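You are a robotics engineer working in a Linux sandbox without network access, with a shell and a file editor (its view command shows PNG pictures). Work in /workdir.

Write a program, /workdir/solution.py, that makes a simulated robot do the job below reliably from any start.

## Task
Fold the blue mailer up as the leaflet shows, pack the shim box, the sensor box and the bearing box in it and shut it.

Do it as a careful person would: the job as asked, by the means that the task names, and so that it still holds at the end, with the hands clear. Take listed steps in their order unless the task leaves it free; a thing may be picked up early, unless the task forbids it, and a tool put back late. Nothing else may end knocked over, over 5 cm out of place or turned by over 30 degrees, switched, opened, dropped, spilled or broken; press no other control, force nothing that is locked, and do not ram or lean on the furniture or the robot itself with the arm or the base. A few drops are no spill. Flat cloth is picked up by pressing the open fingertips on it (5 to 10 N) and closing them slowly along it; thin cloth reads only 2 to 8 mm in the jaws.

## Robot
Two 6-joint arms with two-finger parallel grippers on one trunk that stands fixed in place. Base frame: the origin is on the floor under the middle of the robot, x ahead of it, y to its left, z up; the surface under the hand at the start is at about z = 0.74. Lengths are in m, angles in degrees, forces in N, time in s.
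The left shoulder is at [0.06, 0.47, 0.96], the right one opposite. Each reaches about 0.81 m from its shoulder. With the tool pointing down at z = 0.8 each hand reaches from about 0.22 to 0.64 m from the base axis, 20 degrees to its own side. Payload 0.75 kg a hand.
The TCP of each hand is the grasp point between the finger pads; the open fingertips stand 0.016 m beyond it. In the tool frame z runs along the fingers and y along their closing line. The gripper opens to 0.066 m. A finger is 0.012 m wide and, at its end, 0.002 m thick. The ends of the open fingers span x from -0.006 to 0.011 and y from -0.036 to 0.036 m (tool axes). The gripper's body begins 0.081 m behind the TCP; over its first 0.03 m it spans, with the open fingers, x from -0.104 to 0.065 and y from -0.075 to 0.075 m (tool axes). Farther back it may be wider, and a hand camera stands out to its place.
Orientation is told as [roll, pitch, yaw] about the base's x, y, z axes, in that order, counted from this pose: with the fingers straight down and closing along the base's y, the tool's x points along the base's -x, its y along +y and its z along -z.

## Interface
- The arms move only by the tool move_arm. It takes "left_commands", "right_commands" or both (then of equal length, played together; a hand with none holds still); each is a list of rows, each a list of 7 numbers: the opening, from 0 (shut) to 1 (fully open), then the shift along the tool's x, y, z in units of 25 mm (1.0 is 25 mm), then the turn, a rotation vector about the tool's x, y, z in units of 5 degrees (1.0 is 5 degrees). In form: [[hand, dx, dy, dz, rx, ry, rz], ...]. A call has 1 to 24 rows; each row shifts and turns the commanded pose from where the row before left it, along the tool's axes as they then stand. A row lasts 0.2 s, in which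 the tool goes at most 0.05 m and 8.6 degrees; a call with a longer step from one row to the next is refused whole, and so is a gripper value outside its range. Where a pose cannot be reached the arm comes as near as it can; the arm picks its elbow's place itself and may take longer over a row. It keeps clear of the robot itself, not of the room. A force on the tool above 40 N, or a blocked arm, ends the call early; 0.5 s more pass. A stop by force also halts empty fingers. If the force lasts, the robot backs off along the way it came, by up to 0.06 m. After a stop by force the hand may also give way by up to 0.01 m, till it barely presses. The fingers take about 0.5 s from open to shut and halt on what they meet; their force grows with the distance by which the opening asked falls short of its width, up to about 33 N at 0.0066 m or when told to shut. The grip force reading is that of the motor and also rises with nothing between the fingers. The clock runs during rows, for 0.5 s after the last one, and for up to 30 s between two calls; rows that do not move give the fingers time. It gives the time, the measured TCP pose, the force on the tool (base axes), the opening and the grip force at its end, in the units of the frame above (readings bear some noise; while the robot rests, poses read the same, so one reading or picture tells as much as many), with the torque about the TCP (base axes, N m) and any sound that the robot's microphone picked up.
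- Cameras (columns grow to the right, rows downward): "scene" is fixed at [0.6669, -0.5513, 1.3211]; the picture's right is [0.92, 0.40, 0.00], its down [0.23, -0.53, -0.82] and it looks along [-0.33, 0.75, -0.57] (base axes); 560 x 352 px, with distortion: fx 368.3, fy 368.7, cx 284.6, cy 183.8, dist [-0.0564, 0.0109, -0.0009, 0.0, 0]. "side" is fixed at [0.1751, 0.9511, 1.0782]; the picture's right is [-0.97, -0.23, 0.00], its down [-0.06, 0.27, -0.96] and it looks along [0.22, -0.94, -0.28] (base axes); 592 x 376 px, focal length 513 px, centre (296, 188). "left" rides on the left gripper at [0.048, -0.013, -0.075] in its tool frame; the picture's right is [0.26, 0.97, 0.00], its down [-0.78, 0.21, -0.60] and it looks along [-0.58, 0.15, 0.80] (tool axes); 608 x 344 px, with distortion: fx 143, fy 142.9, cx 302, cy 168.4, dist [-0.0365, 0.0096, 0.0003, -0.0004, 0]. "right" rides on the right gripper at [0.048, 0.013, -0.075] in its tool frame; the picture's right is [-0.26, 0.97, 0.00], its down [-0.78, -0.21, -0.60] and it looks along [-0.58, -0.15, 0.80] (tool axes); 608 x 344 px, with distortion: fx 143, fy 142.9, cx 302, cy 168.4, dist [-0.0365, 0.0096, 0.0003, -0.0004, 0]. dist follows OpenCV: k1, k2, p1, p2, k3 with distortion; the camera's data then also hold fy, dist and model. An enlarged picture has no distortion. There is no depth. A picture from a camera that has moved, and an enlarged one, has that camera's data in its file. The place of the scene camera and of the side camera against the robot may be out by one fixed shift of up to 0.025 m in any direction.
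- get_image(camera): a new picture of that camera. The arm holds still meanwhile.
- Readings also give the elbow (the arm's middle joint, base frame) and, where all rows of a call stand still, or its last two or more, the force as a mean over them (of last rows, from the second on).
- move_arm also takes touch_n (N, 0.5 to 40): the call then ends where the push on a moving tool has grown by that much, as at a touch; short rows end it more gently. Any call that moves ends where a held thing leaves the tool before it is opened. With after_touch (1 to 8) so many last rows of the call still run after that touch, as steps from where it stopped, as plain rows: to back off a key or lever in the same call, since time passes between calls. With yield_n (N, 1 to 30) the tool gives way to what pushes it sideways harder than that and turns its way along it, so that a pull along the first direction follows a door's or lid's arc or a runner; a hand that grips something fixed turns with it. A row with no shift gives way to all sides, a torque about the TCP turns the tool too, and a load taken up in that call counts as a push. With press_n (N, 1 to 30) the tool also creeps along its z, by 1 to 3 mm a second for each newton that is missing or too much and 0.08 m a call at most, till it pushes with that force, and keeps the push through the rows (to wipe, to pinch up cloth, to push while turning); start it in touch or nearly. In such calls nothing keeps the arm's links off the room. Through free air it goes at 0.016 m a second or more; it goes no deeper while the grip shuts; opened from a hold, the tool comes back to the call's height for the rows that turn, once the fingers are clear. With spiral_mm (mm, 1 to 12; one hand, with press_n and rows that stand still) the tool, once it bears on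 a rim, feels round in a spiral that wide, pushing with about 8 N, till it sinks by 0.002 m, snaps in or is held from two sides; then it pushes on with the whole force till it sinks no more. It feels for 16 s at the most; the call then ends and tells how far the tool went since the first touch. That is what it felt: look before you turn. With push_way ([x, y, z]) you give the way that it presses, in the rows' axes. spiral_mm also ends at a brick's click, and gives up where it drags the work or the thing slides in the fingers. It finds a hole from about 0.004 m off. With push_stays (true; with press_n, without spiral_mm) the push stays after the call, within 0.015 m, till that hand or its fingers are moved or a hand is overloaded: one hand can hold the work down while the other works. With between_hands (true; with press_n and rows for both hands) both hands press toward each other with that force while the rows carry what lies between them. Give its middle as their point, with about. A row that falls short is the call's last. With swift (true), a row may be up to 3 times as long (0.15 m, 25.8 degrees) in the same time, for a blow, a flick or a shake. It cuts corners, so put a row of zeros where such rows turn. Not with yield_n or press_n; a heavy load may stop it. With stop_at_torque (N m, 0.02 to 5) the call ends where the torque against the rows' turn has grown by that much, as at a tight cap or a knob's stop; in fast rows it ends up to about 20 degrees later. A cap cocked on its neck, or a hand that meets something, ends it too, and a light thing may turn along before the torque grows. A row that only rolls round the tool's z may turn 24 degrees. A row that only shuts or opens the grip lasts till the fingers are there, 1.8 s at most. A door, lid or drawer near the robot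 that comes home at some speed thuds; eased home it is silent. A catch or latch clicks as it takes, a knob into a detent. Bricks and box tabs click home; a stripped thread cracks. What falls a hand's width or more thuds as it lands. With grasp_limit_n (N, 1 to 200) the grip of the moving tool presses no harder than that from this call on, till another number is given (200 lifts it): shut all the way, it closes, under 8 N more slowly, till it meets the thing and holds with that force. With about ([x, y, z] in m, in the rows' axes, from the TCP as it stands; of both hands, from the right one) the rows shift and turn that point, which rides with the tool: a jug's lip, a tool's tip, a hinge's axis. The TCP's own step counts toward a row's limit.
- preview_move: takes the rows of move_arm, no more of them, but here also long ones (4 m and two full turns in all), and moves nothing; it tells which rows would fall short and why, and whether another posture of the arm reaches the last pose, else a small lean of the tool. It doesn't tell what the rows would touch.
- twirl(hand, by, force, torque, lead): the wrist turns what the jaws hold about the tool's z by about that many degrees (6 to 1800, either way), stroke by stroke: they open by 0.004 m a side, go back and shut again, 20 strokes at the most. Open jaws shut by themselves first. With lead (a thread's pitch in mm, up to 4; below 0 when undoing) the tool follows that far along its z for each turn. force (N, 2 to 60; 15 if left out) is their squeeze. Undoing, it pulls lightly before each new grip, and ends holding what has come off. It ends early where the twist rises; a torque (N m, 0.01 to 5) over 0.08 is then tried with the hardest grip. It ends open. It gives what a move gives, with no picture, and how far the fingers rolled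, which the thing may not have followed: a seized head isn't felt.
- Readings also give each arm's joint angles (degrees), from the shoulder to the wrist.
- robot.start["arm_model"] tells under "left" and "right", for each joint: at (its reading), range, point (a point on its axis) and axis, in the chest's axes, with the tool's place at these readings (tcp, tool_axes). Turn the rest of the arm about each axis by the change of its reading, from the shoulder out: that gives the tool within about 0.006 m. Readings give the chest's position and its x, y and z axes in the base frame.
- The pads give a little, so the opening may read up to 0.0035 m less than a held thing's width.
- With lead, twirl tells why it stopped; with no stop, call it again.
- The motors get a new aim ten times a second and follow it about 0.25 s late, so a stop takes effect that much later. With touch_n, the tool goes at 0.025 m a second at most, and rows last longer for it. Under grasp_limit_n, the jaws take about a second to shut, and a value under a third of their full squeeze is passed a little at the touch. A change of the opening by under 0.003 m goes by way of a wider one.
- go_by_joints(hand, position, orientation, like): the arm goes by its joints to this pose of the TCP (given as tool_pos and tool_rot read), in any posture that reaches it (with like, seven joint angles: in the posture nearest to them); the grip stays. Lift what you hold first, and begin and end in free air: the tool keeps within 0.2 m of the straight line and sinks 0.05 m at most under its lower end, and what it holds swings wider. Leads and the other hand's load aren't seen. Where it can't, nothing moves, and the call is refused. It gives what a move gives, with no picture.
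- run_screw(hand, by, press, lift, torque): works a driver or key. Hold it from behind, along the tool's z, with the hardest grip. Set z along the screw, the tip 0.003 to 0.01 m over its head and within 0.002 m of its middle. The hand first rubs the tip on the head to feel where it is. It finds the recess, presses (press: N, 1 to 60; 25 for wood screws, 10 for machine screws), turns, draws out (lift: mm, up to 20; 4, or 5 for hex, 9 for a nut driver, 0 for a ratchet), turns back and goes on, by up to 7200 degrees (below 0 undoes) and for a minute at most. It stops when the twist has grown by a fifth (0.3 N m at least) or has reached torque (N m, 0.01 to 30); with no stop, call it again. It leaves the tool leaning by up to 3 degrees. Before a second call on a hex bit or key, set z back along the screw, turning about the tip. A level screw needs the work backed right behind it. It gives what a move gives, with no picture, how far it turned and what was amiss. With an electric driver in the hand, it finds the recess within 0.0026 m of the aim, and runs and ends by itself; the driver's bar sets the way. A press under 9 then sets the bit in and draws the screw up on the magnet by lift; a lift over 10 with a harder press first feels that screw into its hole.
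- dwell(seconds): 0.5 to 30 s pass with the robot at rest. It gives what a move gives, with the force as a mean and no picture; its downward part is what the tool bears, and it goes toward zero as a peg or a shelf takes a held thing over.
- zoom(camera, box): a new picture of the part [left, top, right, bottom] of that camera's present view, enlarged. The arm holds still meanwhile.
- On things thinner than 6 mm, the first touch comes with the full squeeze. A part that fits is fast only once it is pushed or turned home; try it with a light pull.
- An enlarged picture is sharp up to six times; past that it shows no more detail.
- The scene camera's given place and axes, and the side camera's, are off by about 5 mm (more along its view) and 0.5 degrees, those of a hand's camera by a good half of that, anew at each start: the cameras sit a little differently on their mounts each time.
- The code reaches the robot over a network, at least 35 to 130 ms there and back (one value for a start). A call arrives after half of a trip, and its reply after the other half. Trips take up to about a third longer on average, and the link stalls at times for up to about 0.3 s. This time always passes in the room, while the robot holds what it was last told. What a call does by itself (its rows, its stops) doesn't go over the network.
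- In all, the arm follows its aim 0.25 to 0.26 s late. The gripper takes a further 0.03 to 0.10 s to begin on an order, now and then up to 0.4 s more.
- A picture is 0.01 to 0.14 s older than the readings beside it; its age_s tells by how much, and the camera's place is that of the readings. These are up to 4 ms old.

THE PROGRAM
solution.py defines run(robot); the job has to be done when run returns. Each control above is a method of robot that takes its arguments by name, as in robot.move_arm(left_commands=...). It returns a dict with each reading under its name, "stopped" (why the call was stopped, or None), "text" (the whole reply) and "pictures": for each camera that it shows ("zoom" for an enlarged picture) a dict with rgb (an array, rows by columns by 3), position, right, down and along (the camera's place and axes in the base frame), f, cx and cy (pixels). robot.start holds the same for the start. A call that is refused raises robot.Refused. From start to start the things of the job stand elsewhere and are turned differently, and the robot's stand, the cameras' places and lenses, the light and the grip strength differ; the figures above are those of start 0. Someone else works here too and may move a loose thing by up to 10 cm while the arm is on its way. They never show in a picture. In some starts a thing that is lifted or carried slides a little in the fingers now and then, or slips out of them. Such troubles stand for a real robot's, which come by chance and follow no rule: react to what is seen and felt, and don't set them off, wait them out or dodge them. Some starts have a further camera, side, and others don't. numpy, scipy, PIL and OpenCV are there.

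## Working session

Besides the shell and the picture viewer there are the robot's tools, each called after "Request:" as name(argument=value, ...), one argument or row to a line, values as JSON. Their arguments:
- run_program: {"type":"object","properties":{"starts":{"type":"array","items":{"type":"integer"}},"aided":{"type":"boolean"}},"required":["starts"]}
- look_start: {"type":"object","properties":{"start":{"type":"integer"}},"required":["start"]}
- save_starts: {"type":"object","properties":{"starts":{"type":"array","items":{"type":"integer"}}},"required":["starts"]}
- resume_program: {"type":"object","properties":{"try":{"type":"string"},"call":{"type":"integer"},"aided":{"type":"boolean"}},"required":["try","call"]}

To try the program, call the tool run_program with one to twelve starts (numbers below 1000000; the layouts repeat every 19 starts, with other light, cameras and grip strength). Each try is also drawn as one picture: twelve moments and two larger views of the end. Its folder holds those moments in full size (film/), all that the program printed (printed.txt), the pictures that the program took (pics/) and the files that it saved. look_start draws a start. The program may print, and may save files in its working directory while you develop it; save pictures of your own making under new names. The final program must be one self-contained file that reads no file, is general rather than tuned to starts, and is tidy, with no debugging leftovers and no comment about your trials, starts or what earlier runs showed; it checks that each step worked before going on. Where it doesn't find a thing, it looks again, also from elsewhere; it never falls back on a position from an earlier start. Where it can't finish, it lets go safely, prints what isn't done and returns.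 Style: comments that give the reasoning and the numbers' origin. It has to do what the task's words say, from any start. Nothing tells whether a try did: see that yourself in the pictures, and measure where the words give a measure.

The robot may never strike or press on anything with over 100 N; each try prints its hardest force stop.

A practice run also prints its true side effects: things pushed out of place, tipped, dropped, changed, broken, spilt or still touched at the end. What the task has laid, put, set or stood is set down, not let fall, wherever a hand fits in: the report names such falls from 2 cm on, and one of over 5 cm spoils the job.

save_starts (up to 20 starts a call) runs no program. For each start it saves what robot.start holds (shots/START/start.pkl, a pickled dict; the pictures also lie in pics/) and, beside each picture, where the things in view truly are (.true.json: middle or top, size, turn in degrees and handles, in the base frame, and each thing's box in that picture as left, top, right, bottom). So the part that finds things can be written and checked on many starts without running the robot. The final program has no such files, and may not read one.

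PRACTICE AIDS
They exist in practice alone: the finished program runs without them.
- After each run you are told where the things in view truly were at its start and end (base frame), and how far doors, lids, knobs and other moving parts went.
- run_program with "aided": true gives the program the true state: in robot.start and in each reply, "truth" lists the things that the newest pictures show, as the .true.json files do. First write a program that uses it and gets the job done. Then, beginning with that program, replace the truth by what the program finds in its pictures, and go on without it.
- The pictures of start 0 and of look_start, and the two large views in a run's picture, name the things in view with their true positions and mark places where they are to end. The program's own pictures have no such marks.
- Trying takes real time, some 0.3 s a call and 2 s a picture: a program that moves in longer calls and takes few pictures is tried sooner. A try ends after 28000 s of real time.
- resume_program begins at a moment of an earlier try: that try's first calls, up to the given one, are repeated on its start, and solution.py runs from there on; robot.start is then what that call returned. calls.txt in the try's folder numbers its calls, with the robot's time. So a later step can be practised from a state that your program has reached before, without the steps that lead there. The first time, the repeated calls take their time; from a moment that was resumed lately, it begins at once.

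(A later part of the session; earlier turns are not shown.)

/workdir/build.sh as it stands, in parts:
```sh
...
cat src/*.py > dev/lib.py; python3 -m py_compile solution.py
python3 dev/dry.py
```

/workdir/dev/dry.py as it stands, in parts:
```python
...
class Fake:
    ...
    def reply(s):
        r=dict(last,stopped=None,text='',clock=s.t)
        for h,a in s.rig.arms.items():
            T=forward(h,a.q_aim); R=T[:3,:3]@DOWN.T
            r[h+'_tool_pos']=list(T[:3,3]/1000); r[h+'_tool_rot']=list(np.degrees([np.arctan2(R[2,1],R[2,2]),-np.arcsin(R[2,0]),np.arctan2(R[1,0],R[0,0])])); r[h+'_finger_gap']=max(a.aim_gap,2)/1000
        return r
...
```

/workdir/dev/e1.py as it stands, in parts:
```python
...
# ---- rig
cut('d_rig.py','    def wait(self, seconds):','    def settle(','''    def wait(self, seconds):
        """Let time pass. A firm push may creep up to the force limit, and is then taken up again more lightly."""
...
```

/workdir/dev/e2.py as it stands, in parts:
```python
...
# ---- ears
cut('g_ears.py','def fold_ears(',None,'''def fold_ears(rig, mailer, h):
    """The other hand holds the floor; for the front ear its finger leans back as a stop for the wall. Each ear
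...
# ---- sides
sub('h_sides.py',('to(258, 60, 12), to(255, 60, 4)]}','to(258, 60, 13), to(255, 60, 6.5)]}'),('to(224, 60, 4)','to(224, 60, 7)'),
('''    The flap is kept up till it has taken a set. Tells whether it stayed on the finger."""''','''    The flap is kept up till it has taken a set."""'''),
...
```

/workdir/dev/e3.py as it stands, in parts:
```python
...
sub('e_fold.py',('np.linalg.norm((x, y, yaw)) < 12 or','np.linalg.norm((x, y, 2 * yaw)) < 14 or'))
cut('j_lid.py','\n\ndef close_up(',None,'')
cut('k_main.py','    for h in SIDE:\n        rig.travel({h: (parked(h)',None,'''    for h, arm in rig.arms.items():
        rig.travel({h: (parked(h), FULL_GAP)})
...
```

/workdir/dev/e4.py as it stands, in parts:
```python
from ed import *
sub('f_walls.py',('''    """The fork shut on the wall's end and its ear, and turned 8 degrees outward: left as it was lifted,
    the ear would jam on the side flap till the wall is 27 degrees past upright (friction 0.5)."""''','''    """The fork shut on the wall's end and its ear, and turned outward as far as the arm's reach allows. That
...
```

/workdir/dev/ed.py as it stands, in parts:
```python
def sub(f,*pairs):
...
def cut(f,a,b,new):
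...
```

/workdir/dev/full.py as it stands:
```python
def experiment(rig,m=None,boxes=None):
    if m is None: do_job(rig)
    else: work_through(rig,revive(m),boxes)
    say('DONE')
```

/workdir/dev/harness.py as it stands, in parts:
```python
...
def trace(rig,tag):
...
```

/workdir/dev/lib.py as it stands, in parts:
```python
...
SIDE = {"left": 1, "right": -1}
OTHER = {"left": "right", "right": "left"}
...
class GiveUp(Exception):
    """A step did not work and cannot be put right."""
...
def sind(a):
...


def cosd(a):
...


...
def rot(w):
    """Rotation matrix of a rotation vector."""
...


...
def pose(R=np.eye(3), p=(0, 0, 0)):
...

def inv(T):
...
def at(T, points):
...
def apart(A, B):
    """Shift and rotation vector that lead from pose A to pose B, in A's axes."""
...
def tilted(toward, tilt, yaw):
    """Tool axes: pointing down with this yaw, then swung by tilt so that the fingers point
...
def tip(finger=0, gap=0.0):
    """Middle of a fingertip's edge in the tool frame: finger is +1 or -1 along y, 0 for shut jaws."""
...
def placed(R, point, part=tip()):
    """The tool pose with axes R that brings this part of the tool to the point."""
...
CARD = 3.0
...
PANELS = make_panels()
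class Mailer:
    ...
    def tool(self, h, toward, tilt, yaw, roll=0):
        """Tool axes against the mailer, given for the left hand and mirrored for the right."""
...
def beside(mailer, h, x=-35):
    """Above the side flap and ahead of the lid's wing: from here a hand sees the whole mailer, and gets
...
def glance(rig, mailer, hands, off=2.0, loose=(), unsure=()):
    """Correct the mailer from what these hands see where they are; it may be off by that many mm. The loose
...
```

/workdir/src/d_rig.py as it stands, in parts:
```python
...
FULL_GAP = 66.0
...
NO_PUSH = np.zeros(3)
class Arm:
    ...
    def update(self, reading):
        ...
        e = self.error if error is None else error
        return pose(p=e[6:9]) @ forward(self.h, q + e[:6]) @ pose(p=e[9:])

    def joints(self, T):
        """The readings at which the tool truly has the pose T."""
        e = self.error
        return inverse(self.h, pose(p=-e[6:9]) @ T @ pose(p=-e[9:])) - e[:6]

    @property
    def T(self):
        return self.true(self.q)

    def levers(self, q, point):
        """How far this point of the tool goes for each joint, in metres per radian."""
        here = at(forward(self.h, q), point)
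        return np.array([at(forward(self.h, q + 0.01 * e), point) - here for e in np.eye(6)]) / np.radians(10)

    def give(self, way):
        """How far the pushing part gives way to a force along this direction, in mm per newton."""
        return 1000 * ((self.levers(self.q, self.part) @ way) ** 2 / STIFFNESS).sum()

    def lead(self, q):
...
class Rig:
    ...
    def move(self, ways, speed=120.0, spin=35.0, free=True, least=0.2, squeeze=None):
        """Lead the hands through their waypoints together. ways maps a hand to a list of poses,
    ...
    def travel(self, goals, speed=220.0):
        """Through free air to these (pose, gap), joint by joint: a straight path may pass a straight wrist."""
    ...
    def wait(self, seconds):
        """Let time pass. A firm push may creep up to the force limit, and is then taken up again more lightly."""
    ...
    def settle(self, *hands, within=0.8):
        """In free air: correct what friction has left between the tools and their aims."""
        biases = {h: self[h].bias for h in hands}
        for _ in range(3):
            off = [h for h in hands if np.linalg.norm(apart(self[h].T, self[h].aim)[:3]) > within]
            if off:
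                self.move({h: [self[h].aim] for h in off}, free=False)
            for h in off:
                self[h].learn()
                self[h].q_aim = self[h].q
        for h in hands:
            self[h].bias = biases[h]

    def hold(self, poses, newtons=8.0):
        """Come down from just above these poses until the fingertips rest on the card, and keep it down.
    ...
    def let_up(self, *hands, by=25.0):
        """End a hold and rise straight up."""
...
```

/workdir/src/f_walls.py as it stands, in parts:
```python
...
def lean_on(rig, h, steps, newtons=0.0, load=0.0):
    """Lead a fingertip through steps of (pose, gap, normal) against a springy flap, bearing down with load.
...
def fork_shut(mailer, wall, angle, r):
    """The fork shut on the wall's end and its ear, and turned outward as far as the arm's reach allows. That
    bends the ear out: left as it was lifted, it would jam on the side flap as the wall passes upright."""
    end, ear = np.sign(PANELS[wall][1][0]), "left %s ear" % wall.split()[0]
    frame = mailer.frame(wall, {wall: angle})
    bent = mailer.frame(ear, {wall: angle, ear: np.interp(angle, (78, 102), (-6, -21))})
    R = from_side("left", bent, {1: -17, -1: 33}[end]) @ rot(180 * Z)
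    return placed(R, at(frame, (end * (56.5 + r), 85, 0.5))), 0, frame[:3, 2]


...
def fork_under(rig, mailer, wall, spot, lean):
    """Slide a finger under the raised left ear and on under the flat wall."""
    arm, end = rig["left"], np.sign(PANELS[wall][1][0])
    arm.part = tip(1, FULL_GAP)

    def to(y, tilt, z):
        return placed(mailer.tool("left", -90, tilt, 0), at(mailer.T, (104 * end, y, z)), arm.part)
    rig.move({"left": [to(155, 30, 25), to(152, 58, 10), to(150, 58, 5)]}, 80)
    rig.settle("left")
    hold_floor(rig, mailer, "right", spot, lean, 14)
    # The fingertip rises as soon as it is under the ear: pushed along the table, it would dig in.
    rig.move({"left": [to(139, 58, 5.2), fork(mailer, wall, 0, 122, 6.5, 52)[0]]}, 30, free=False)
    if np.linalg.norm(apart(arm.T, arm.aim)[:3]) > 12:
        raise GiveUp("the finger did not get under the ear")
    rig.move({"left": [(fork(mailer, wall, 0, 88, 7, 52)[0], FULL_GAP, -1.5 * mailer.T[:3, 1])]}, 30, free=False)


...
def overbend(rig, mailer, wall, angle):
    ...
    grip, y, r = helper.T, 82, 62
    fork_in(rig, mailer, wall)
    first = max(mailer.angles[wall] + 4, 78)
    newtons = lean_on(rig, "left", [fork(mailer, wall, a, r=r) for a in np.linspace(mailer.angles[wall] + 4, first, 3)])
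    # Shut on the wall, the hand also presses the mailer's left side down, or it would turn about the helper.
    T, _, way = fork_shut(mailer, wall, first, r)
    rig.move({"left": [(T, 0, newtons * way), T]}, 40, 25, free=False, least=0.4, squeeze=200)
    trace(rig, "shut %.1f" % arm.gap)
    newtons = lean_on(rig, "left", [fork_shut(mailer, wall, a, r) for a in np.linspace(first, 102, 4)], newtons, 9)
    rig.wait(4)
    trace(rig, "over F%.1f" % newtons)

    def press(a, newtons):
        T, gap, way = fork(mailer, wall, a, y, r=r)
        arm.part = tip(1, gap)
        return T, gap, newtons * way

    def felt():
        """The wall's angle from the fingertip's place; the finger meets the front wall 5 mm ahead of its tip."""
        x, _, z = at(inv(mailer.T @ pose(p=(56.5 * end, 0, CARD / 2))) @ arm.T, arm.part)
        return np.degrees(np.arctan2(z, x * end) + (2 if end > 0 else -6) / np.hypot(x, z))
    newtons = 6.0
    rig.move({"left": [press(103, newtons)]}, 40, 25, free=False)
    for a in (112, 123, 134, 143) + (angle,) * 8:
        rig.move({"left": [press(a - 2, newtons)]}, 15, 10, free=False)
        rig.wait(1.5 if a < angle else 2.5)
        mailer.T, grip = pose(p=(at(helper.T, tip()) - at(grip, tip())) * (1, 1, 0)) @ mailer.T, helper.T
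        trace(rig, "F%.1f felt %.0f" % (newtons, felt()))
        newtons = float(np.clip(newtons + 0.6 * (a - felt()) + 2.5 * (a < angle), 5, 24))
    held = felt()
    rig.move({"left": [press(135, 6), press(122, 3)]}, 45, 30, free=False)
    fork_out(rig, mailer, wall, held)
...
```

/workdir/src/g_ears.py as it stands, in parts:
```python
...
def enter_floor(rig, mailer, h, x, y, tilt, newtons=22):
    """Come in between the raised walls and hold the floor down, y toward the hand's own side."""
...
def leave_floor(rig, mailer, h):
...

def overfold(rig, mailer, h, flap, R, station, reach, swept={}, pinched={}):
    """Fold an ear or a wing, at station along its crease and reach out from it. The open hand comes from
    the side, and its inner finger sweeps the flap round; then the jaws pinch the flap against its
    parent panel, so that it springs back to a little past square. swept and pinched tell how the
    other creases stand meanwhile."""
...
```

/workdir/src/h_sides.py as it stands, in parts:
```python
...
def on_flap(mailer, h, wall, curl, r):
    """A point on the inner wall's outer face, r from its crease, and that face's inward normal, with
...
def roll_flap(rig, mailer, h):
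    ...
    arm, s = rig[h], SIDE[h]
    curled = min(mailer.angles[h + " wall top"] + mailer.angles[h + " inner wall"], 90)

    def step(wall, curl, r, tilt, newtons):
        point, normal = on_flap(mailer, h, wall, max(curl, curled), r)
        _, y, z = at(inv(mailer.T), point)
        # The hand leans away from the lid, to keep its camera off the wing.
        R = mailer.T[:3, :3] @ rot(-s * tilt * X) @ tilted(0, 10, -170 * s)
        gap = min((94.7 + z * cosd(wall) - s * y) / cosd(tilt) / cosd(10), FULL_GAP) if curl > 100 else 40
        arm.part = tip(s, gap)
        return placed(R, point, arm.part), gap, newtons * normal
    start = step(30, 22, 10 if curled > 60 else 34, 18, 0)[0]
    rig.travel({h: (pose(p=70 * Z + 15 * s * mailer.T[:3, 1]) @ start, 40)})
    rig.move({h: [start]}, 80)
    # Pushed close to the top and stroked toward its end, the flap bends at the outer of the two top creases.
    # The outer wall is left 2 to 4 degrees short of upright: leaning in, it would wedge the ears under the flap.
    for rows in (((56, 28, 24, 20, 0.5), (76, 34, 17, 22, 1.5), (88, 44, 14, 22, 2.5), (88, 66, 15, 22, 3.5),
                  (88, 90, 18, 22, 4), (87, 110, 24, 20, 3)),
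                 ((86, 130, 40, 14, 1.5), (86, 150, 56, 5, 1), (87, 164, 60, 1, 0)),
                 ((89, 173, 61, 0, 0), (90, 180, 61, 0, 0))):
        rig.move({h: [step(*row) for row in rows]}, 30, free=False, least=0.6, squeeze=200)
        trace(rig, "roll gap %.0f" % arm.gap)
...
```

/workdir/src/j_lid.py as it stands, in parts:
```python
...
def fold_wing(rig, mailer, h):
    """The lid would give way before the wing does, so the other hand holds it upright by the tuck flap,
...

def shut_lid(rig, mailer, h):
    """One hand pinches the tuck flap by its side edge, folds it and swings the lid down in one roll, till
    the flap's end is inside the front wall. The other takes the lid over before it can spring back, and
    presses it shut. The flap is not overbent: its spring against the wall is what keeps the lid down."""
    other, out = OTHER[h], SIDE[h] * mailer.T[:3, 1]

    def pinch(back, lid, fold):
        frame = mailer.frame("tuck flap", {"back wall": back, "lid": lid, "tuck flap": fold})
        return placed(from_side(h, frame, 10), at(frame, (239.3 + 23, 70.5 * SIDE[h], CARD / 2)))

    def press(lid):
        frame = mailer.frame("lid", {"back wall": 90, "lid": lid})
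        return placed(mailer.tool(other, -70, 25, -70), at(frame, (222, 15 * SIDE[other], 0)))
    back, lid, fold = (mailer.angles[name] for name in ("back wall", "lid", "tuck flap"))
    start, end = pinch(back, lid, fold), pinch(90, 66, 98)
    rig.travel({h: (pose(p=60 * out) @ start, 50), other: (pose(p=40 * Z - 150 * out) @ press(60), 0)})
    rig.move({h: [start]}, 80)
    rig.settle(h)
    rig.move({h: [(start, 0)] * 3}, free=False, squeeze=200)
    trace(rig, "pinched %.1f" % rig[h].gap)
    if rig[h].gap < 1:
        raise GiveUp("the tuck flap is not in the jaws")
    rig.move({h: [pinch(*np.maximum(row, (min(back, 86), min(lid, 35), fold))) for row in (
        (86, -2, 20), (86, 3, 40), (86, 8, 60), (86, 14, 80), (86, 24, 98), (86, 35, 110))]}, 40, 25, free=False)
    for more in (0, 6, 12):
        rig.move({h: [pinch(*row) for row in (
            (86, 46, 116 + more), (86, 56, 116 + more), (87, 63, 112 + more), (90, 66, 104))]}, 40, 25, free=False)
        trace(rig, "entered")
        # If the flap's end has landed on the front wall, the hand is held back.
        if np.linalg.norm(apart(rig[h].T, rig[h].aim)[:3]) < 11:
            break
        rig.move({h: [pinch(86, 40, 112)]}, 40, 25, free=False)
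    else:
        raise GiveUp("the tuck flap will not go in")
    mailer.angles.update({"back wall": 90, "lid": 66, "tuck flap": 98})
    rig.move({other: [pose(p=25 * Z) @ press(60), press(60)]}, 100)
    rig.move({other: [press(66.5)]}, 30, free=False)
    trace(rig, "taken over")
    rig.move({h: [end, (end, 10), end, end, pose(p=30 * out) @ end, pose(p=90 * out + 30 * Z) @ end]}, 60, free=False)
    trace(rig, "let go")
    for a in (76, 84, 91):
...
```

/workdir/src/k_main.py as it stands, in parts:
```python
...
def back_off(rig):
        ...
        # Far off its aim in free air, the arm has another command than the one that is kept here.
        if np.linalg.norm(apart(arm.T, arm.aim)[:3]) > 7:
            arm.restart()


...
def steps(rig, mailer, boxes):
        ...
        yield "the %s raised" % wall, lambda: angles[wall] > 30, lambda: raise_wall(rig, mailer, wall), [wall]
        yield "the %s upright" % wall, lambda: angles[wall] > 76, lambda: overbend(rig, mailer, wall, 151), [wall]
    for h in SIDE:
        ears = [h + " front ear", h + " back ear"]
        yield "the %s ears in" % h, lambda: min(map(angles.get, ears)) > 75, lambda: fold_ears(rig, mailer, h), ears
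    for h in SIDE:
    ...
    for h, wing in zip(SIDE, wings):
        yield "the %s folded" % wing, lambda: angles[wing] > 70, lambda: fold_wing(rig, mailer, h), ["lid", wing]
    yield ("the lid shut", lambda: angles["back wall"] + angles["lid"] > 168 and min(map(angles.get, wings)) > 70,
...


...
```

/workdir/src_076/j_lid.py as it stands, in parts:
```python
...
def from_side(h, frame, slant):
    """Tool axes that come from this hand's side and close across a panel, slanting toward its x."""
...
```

```bash
cd /workdir/dev; cat > e5.py <<'EOF'
from ed import *
sub('f_walls.py',('np.interp(angle, (78, 102), (-6, -21))','np.interp(angle, (78, 102, 128), (-6, -21, -16))'),('{1: -17, -1: 33}','{1: -17, -1: 32}'),
('''    newtons = lean_on(rig, "left", [fork_shut(mailer, wall, a, r) for a in np.linspace(first, 102, 4)], newtons, 9)
    rig.wait(4)
''','''    last = 102 if end > 0 else 128      # as far as the wrist rolls, or the gripper's rail clears the table
    newtons = lean_on(rig, "left", [fork_shut(mailer, wall, a, r) for a in np.arange(last, first - 4, -8)[::-1]], newtons, 9)
    rig.wait(4 if end > 0 else 1)
'''),
('''    newtons = 6.0
    rig.move({"left": [press(103, newtons)]}, 40, 25, free=False)
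    for a in (112, 123, 134, 143) + (angle,) * 8:''','''    newtons = 5.0 if end > 0 else 13.0
    rig.move({"left": [press(last, newtons)]}, 40, 25, free=False)
    for a in [a for a in (118, 134, 143) if a > last] + [angle] * 8:'''))
cut('g_ears.py','def overfold(',None,'''def overfold(rig, mailer, h, flap, R, station, reach, swept, pinched={}, pause=0):
    """Fold an ear or a wing, at station along its crease and reach out from it. The open hand comes from
    the side, and its inner finger sweeps the flap round, with a pause on the way to let the crease yield;
    then the jaws pinch the flap against its parent panel, so that it springs back to a little past square.
    swept and pinched tell how the other creases stand meanwhile. Tells whether the jaws had both panels."""
    arm, s, out = rig[h], SIDE[h], SIDE[h] * mailer.T[:3, 1]
    parent, (_, crease), _, _ = PANELS[flap]
    inward = mailer.frame(parent)[:3, 2]
    inner = np.sign(R[:, 1] @ inward)

    def step(angle, pinch=False):
        frame = mailer.frame(flap, {flap: angle, **(pinched if pinch else swept)})
        radius = reach - min(angle / 10, 7)
        gap = radius * sind(angle) + 5 if pinch else FULL_GAP
        push = angle / 40 * (-sind(angle) * out if pinch else frame[:3, 2])
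        return placed(R, at(frame, (station, crease + s * radius, -1)), tip(inner, gap)), gap, push
    start = placed(R, at(mailer.frame(flap), (station, crease + s * reach, -17)), tip(inner, FULL_GAP))
    rig.travel({h: (pose(p=60 * out + 60 * Z) @ start, FULL_GAP)})
    rig.move({h: [pose(p=30 * out) @ start, start]}, 100)
    arm.part, folded = tip(inner, FULL_GAP), False
    for _ in range(3):
        for angles in ((0, 20, 36), (50,)) if pause else ((0, 25, 50),):
            rig.move({h: [step(a) for a in angles]}, 35, free=False)
            if pause:
                rig.wait(pause)
                trace(rig, "paused")
        rig.move({h: [step(75), step(100)]}, 35, free=False)
        trace(rig, "swept")
        if arm.off < 15:
            break
        rig.move({h: [step(50), step(20)]}, 50, free=False)
    else:
        rig.move({h: [(start, FULL_GAP, NO_PUSH)]}, 50, free=False)
    arm.part = tip()
    if arm.push.any():
        rig.move({h: [step(a, True) for a in (118, 140, 160, 175)]}, 25, free=False, least=0.6, squeeze=200)
        rig.wait(7)
        trace(rig, "held gap %.0f" % arm.gap)
        folded = arm.gap > 6 and arm.off < 12
        rig.move({h: [step(a, True)[:2] + (NO_PUSH,) for a in (150, 125, 105, 90)]}, 40, free=False, least=0.4)
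    if folded:
        mailer.angles[flap] = 100
    away = pose(p=75 * out) @ arm.aim
    rig.move({h: [away, pose(p=40 * out + 40 * Z) @ away]}, 120)
    return folded


def fold_ear(rig, mailer, h, wall):
    """The pinch also puts the wall upright. Nothing backs the back wall: pushed round quickly, its ear
    would take it past upright and jam on the side flap."""
    end = np.sign(PANELS[wall][1][0])
    R = mailer.tool(h, -88, 66, 2, 88) if end > 0 else mailer.tool(h, -88, 52, 2, -88)
    return overfold(rig, mailer, h, "%s %s ear" % (h, wall.split()[0]), R, 96.5 * end, 43,
                    {wall: 86}, {wall: 91}, 4 * (end > 0))


def fold_ears(rig, mailer, h):
    """The other hand holds the floor; for the front ear its finger leans back as a stop for the wall. Each ear
    is first looked at from a place that does not see it edge-on."""
    other = OTHER[h]
    enter_floor(rig, mailer, other, -4, 28, 19)
    for end, x in (("front", 20), ("back", -35)):
        ear = "%s %s ear" % (h, end)
        if mailer.angles[ear] <= 75:
            rig.travel({h: (beside(mailer, h, x), FULL_GAP)})
            glance(rig, mailer, [h], 4, loose=[ear])
            if not fold_ear(rig, mailer, h, end + " wall"):
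                break
    rig.travel({h: (beside(mailer, h), FULL_GAP)})
    leave_floor(rig, mailer, other)
''')
sub('d_rig.py',('''    def levers(self, q, point):''','''    @property
    def off(self):
        """How far the tool is from its aim."""
        return np.linalg.norm(apart(self.T, self.aim)[:3])

    def levers(self, q, point):'''),('if np.linalg.norm(apart(self[h].T, self[h].aim)[:3]) > within]','if self[h].off > within]'))
sub('f_walls.py',('np.linalg.norm(apart(arm.T, arm.aim)[:3]) > 12','arm.off > 12'))
sub('k_main.py',('np.linalg.norm(apart(arm.T, arm.aim)[:3]) > 7','arm.off > 7'),
 ('lambda: fold_ears(rig, mailer, h), ears','lambda: fold_ears(rig, mailer, h), []'),('lambda: fold_wing(rig, mailer, h), ["lid", wing]','lambda: fold_wing(rig, mailer, h), ["lid"]'),
 ('angles[wall] > 76','angles[wall] > (76 if wall == "back wall" else 80)'))
# ---- second roll
sub('h_sides.py',('''    curled = min(mailer.angles[h + " wall top"] + mailer.angles[h + " inner wall"], 90)

    def step(wall, curl, r, tilt, newtons):
        point, normal = on_flap(mailer, h, wall, max(curl, curled), r)
        _, y, z = at(inv(mailer.T), point)
        # The hand leans away from the lid, to keep its camera off the wing.
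        R = mailer.T[:3, :3] @ rot(-s * tilt * X) @ tilted(0, 10, -170 * s)
        gap = min((94.7 + z * cosd(wall) - s * y) / cosd(tilt) / cosd(10), FULL_GAP) if curl > 100 else 40
        arm.part = tip(s, gap)
        return placed(R, point, arm.part), gap, newtons * normal
    start = step(30, 22, 10 if curled > 60 else 34, 18, 0)[0]
    rig.travel({h: (pose(p=70 * Z + 15 * s * mailer.T[:3, 1]) @ start, 40)})
    rig.move({h: [start]}, 80)
''','''    curled = mailer.angles[h + " wall top"] + mailer.angles[h + " inner wall"]

    def axes(tilt):
        """The hand leans away from the lid, to keep its camera off the wing."""
        return mailer.T[:3, :3] @ rot(-s * tilt * X) @ tilted(0, 10, -170 * s)

    def step(wall, curl, r, tilt, newtons):
        point, normal = on_flap(mailer, h, wall, max(curl, min(curled, 80)), r)
        _, y, z = at(inv(mailer.T), point)
        gap = min((94.7 + z * cosd(wall) - s * y) / cosd(tilt) / cosd(10), FULL_GAP) if curl > 100 else 40
        arm.part = tip(s, gap)
        return placed(axes(tilt), point, arm.part), gap, newtons * normal

    def behind(wall, tilt, newtons):
        frame = mailer.frame(h + " outer wall", {h + " outer wall": wall})
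        return placed(axes(tilt), at(frame, (0, s * 155, 0)), tip(-s, FULL_GAP)), FULL_GAP, newtons * frame[:3, 2]
    if curled > 80:
        # It has been rolled before and has sprung back: the outer finger sets the outer wall up again.
        first = [behind(*row) for row in ((38, 40, 0), (55, 38, 0.5), (72, 32, 1.5), (87, 24, 2.5))] + [step(87, 112, 28, 20, 3)]
    else:
        # Pushed close to the top and stroked toward its end, the flap bends at the outer of the two top creases.
        first = [step(*row) for row in ((30, 22, 34, 18, 0), (56, 28, 24, 20, 0.5), (76, 34, 17, 22, 1.5), (88, 44, 14, 22, 2.5),
                                        (88, 66, 15, 22, 3.5), (88, 90, 18, 22, 4), (87, 110, 24, 20, 3))]
    start, gap, _ = first[0]
    rig.travel({h: (pose(p=70 * Z + 15 * s * mailer.T[:3, 1]) @ start, gap)})
    rig.move({h: [start]}, 80)
    rig.move({h: first[1:]}, 30, free=False, least=0.6, squeeze=200)
    trace(rig, "roll gap %.0f" % arm.gap)
    if arm.off > 12:
        raise GiveUp("the %s flap does not roll over" % h)
'''),
('''    # Pushed close to the top and stroked toward its end, the flap bends at the outer of the two top creases.
    # The outer wall is left 2 to 4 degrees short of upright: leaning in, it would wedge the ears under the flap.
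    for rows in (((56, 28, 24, 20, 0.5), (76, 34, 17, 22, 1.5), (88, 44, 14, 22, 2.5), (88, 66, 15, 22, 3.5),
                  (88, 90, 18, 22, 4), (87, 110, 24, 20, 3)),
                 ((86, 130, 40, 14, 1.5), (86, 150, 56, 5, 1), (87, 164, 60, 1, 0)),
                 ((89, 173, 61, 0, 0), (90, 180, 61, 0, 0))):
''','''    # The outer wall is left 2 to 4 degrees short of upright: leaning in, it would wedge the ears under the flap.
    for rows in (((86, 130, 40, 14, 1.5), (86, 150, 56, 5, 1), (87, 164, 60, 1, 0)), ((89, 173, 61, 0, 0), (90, 180, 61, 0, 0))):
'''))
cut('j_lid.py','def shut_lid(',None,'''def shut_lid(rig, mailer, h):
    """One hand pinches the tuck flap by its side edge, folds it and swings the lid down in one roll, till
    the flap's end is inside the front wall. That would tip the mailer, so the other hand holds a side wall
    down; then it takes the lid over before it can spring back, and presses it shut. The flap is not
    overbent: its spring against the wall is what keeps the lid down."""
    other, out = OTHER[h], SIDE[h] * mailer.T[:3, 1]

    def pinch(back, lid, fold):
        frame = mailer.frame("tuck flap", {"back wall": back, "lid": lid, "tuck flap": fold})
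        return placed(from_side(h, frame, 10), at(frame, (239.3 + 23, 70.5 * SIDE[h], CARD / 2)))

    def press(lid):
        frame = mailer.frame("lid", {"back wall": 90, "lid": lid})
        return placed(mailer.tool(other, -70, 25, -70), at(frame, (222, 15 * SIDE[other], 0)))
    back, lid, fold = (mailer.angles[name] for name in ("back wall", "lid", "tuck flap"))
    start, end = pinch(back, lid, fold), pinch(90, 66, 98)
    rest = placed(mailer.tool(other, -90, 50, -180), at(mailer.T, (20, 90 * SIDE[other], 77.5)))
    rig.travel({h: (pose(p=60 * out) @ start, 50), other: (pose(p=30 * Z - 30 * out) @ rest, 0)})
    rig.hold({other: rest}, 12)
    rig.move({h: [start]}, 80)
    rig.settle(h)
    rig.move({h: [(start, 0)] * 3}, free=False, squeeze=200)
    trace(rig, "pinched %.1f" % rig[h].gap)
    if rig[h].gap < 1:
        raise GiveUp("the tuck flap is not in the jaws")
    rig.move({h: [pinch(*np.maximum(row, (min(back, 86), min(lid, 35), fold))) for row in (
        (86, -2, 20), (86, 3, 40), (86, 8, 60), (86, 14, 80), (86, 24, 98), (86, 36, 108))]}, 40, 25, free=False)
    for more in (0, 3, 6):
        rig.move({h: [pinch(86 - more, 44 + more, 111 + more)]}, 40, 25, free=False)
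        rig.wait(5)
        trace(rig, "ready")
        rig.move({h: [pinch(86 - more, 57 + more, 111 + more), pinch(87, 64, 108), pinch(90, 66, 103)]}, 40, 25, free=False)
        trace(rig, "entered")
        # If the flap's end has landed on the front wall, the hand is held up by 20 mm or more.
        if rig[h].off < 10:
            break
    else:
        raise GiveUp("the tuck flap will not go in")
    mailer.angles.update({"back wall": 90, "lid": 66, "tuck flap": 98})
    rig.let_up(other, by=15)
    rig.travel({other: (pose(p=40 * Z - 130 * out) @ press(60), 0)})
    rig.move({other: [pose(p=25 * Z) @ press(60), press(60)]}, 100)
    rig.move({other: [press(66.5)]}, 30, free=False)
    trace(rig, "taken over")
    rig.move({h: [end, (end, 10), end, end, pose(p=30 * out) @ end, pose(p=90 * out + 30 * Z) @ end]}, 60, free=False)
    trace(rig, "let go")
    rig.move({other: [(press(a), 0, -5 * Z) for a in (76, 84, 91)]}, 25, free=False)
    rig.wait(10)
    trace(rig, "pressed")
    rig.let_up(other, by=60)
    mailer.angles.update({"lid": 90, "tuck flap": 85})
''')
sub('dev/dry.py',("r[h+'_finger_gap']=max(a.aim_gap,2)/1000","r[h+'_finger_gap']=max(a.aim_gap,2)/1000"))
EOF
python3 e5.py; cd ..; ./build.sh dev/full.py | grep -v Done
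```

```text
DONE
dry: 890 s shift_blank:976 l tip+1/Lbe -3,tip+1/Lwing -3,tip+1/lid -3; shift_blank:976 r tip-1/Rout -3,tip+1/Rout -3; fork_out:1135 l f+1/Lfe -1,f+1/Lbe 3; overbend:1184 r rail/Rwing 3; fork_in:1126 l f+1/Lfe 1; enter_floor:1237 r f+1/F 2,f-1/F 2; enter_floor:1237 l f+1/F 2,f-1/F 2; roll_flap:1438 l rail/o_rail 9; roll_flap:1451 l f+1/Lbe 1,f+1/Lfe 4; roll_flap:1438 r rail/o_rail 9; roll_flap:1451 r f-1/Rbe 1,f-1/Rfe 4; pack:1645 l f+1/F 3
```

```bash
cd /workdir && ls && wc -l src/*.py && cat build.sh final.sh && cat dev/full.py
```

```text
__pycache__
build.sh
dev
final.sh
out.sh
pics
runs
shots
solution.py
src
src_076
start0
v
  155 src/a_geom.py
  112 src/b_camera.py
  147 src/c_blank.py
  189 src/c_shape.py
  260 src/d_rig.py
   29 src/d_room.py
   53 src/d_see.py
   97 src/e_fold.py
  184 src/f_walls.py
   89 src/g_ears.py
  168 src/h_sides.py
  162 src/i_pack.py
   76 src/j_lid.py
   93 src/k_main.py
 1814 total
#!/bin/bash
# usage: build.sh dev/experiment.py [checkpoint path]
cd /workdir; cat src/*.py dev/harness.py $1 > solution.py
if [ -n "$2" ]; then echo "CK='/workdir/$2'" >> solution.py; python3 -c "import pickle;print('resume at call',pickle.load(open('$2','rb'))['n'])"; else echo "CK=None" >> solution.py; fi
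cat src/*.py > dev/lib.py; python3 -m py_compile solution.py
python3 dev/dry.py
#!/bin/bash
# writes the final solution.py: src without the development hooks
cd /workdir; cat src/*.py | grep -vE '^\s+(trace|note|note_box|begun|stage|mishap)\(rig' | python3 -c "
import sys,re; s=sys.stdin.read(); s=re.sub(r'\n{4,}','\n\n\n',s); s=re.sub(r'\n+(# -{20,})',r'\n\n\n\1',s); sys.stdout.write(s)" > solution.py; python3 -m py_compile solution.py; wc solution.py
def experiment(rig,m=None,boxes=None):
    if m is None: do_job(rig)
    else: work_through(rig,revive(m),boxes)
    say('DONE')
```

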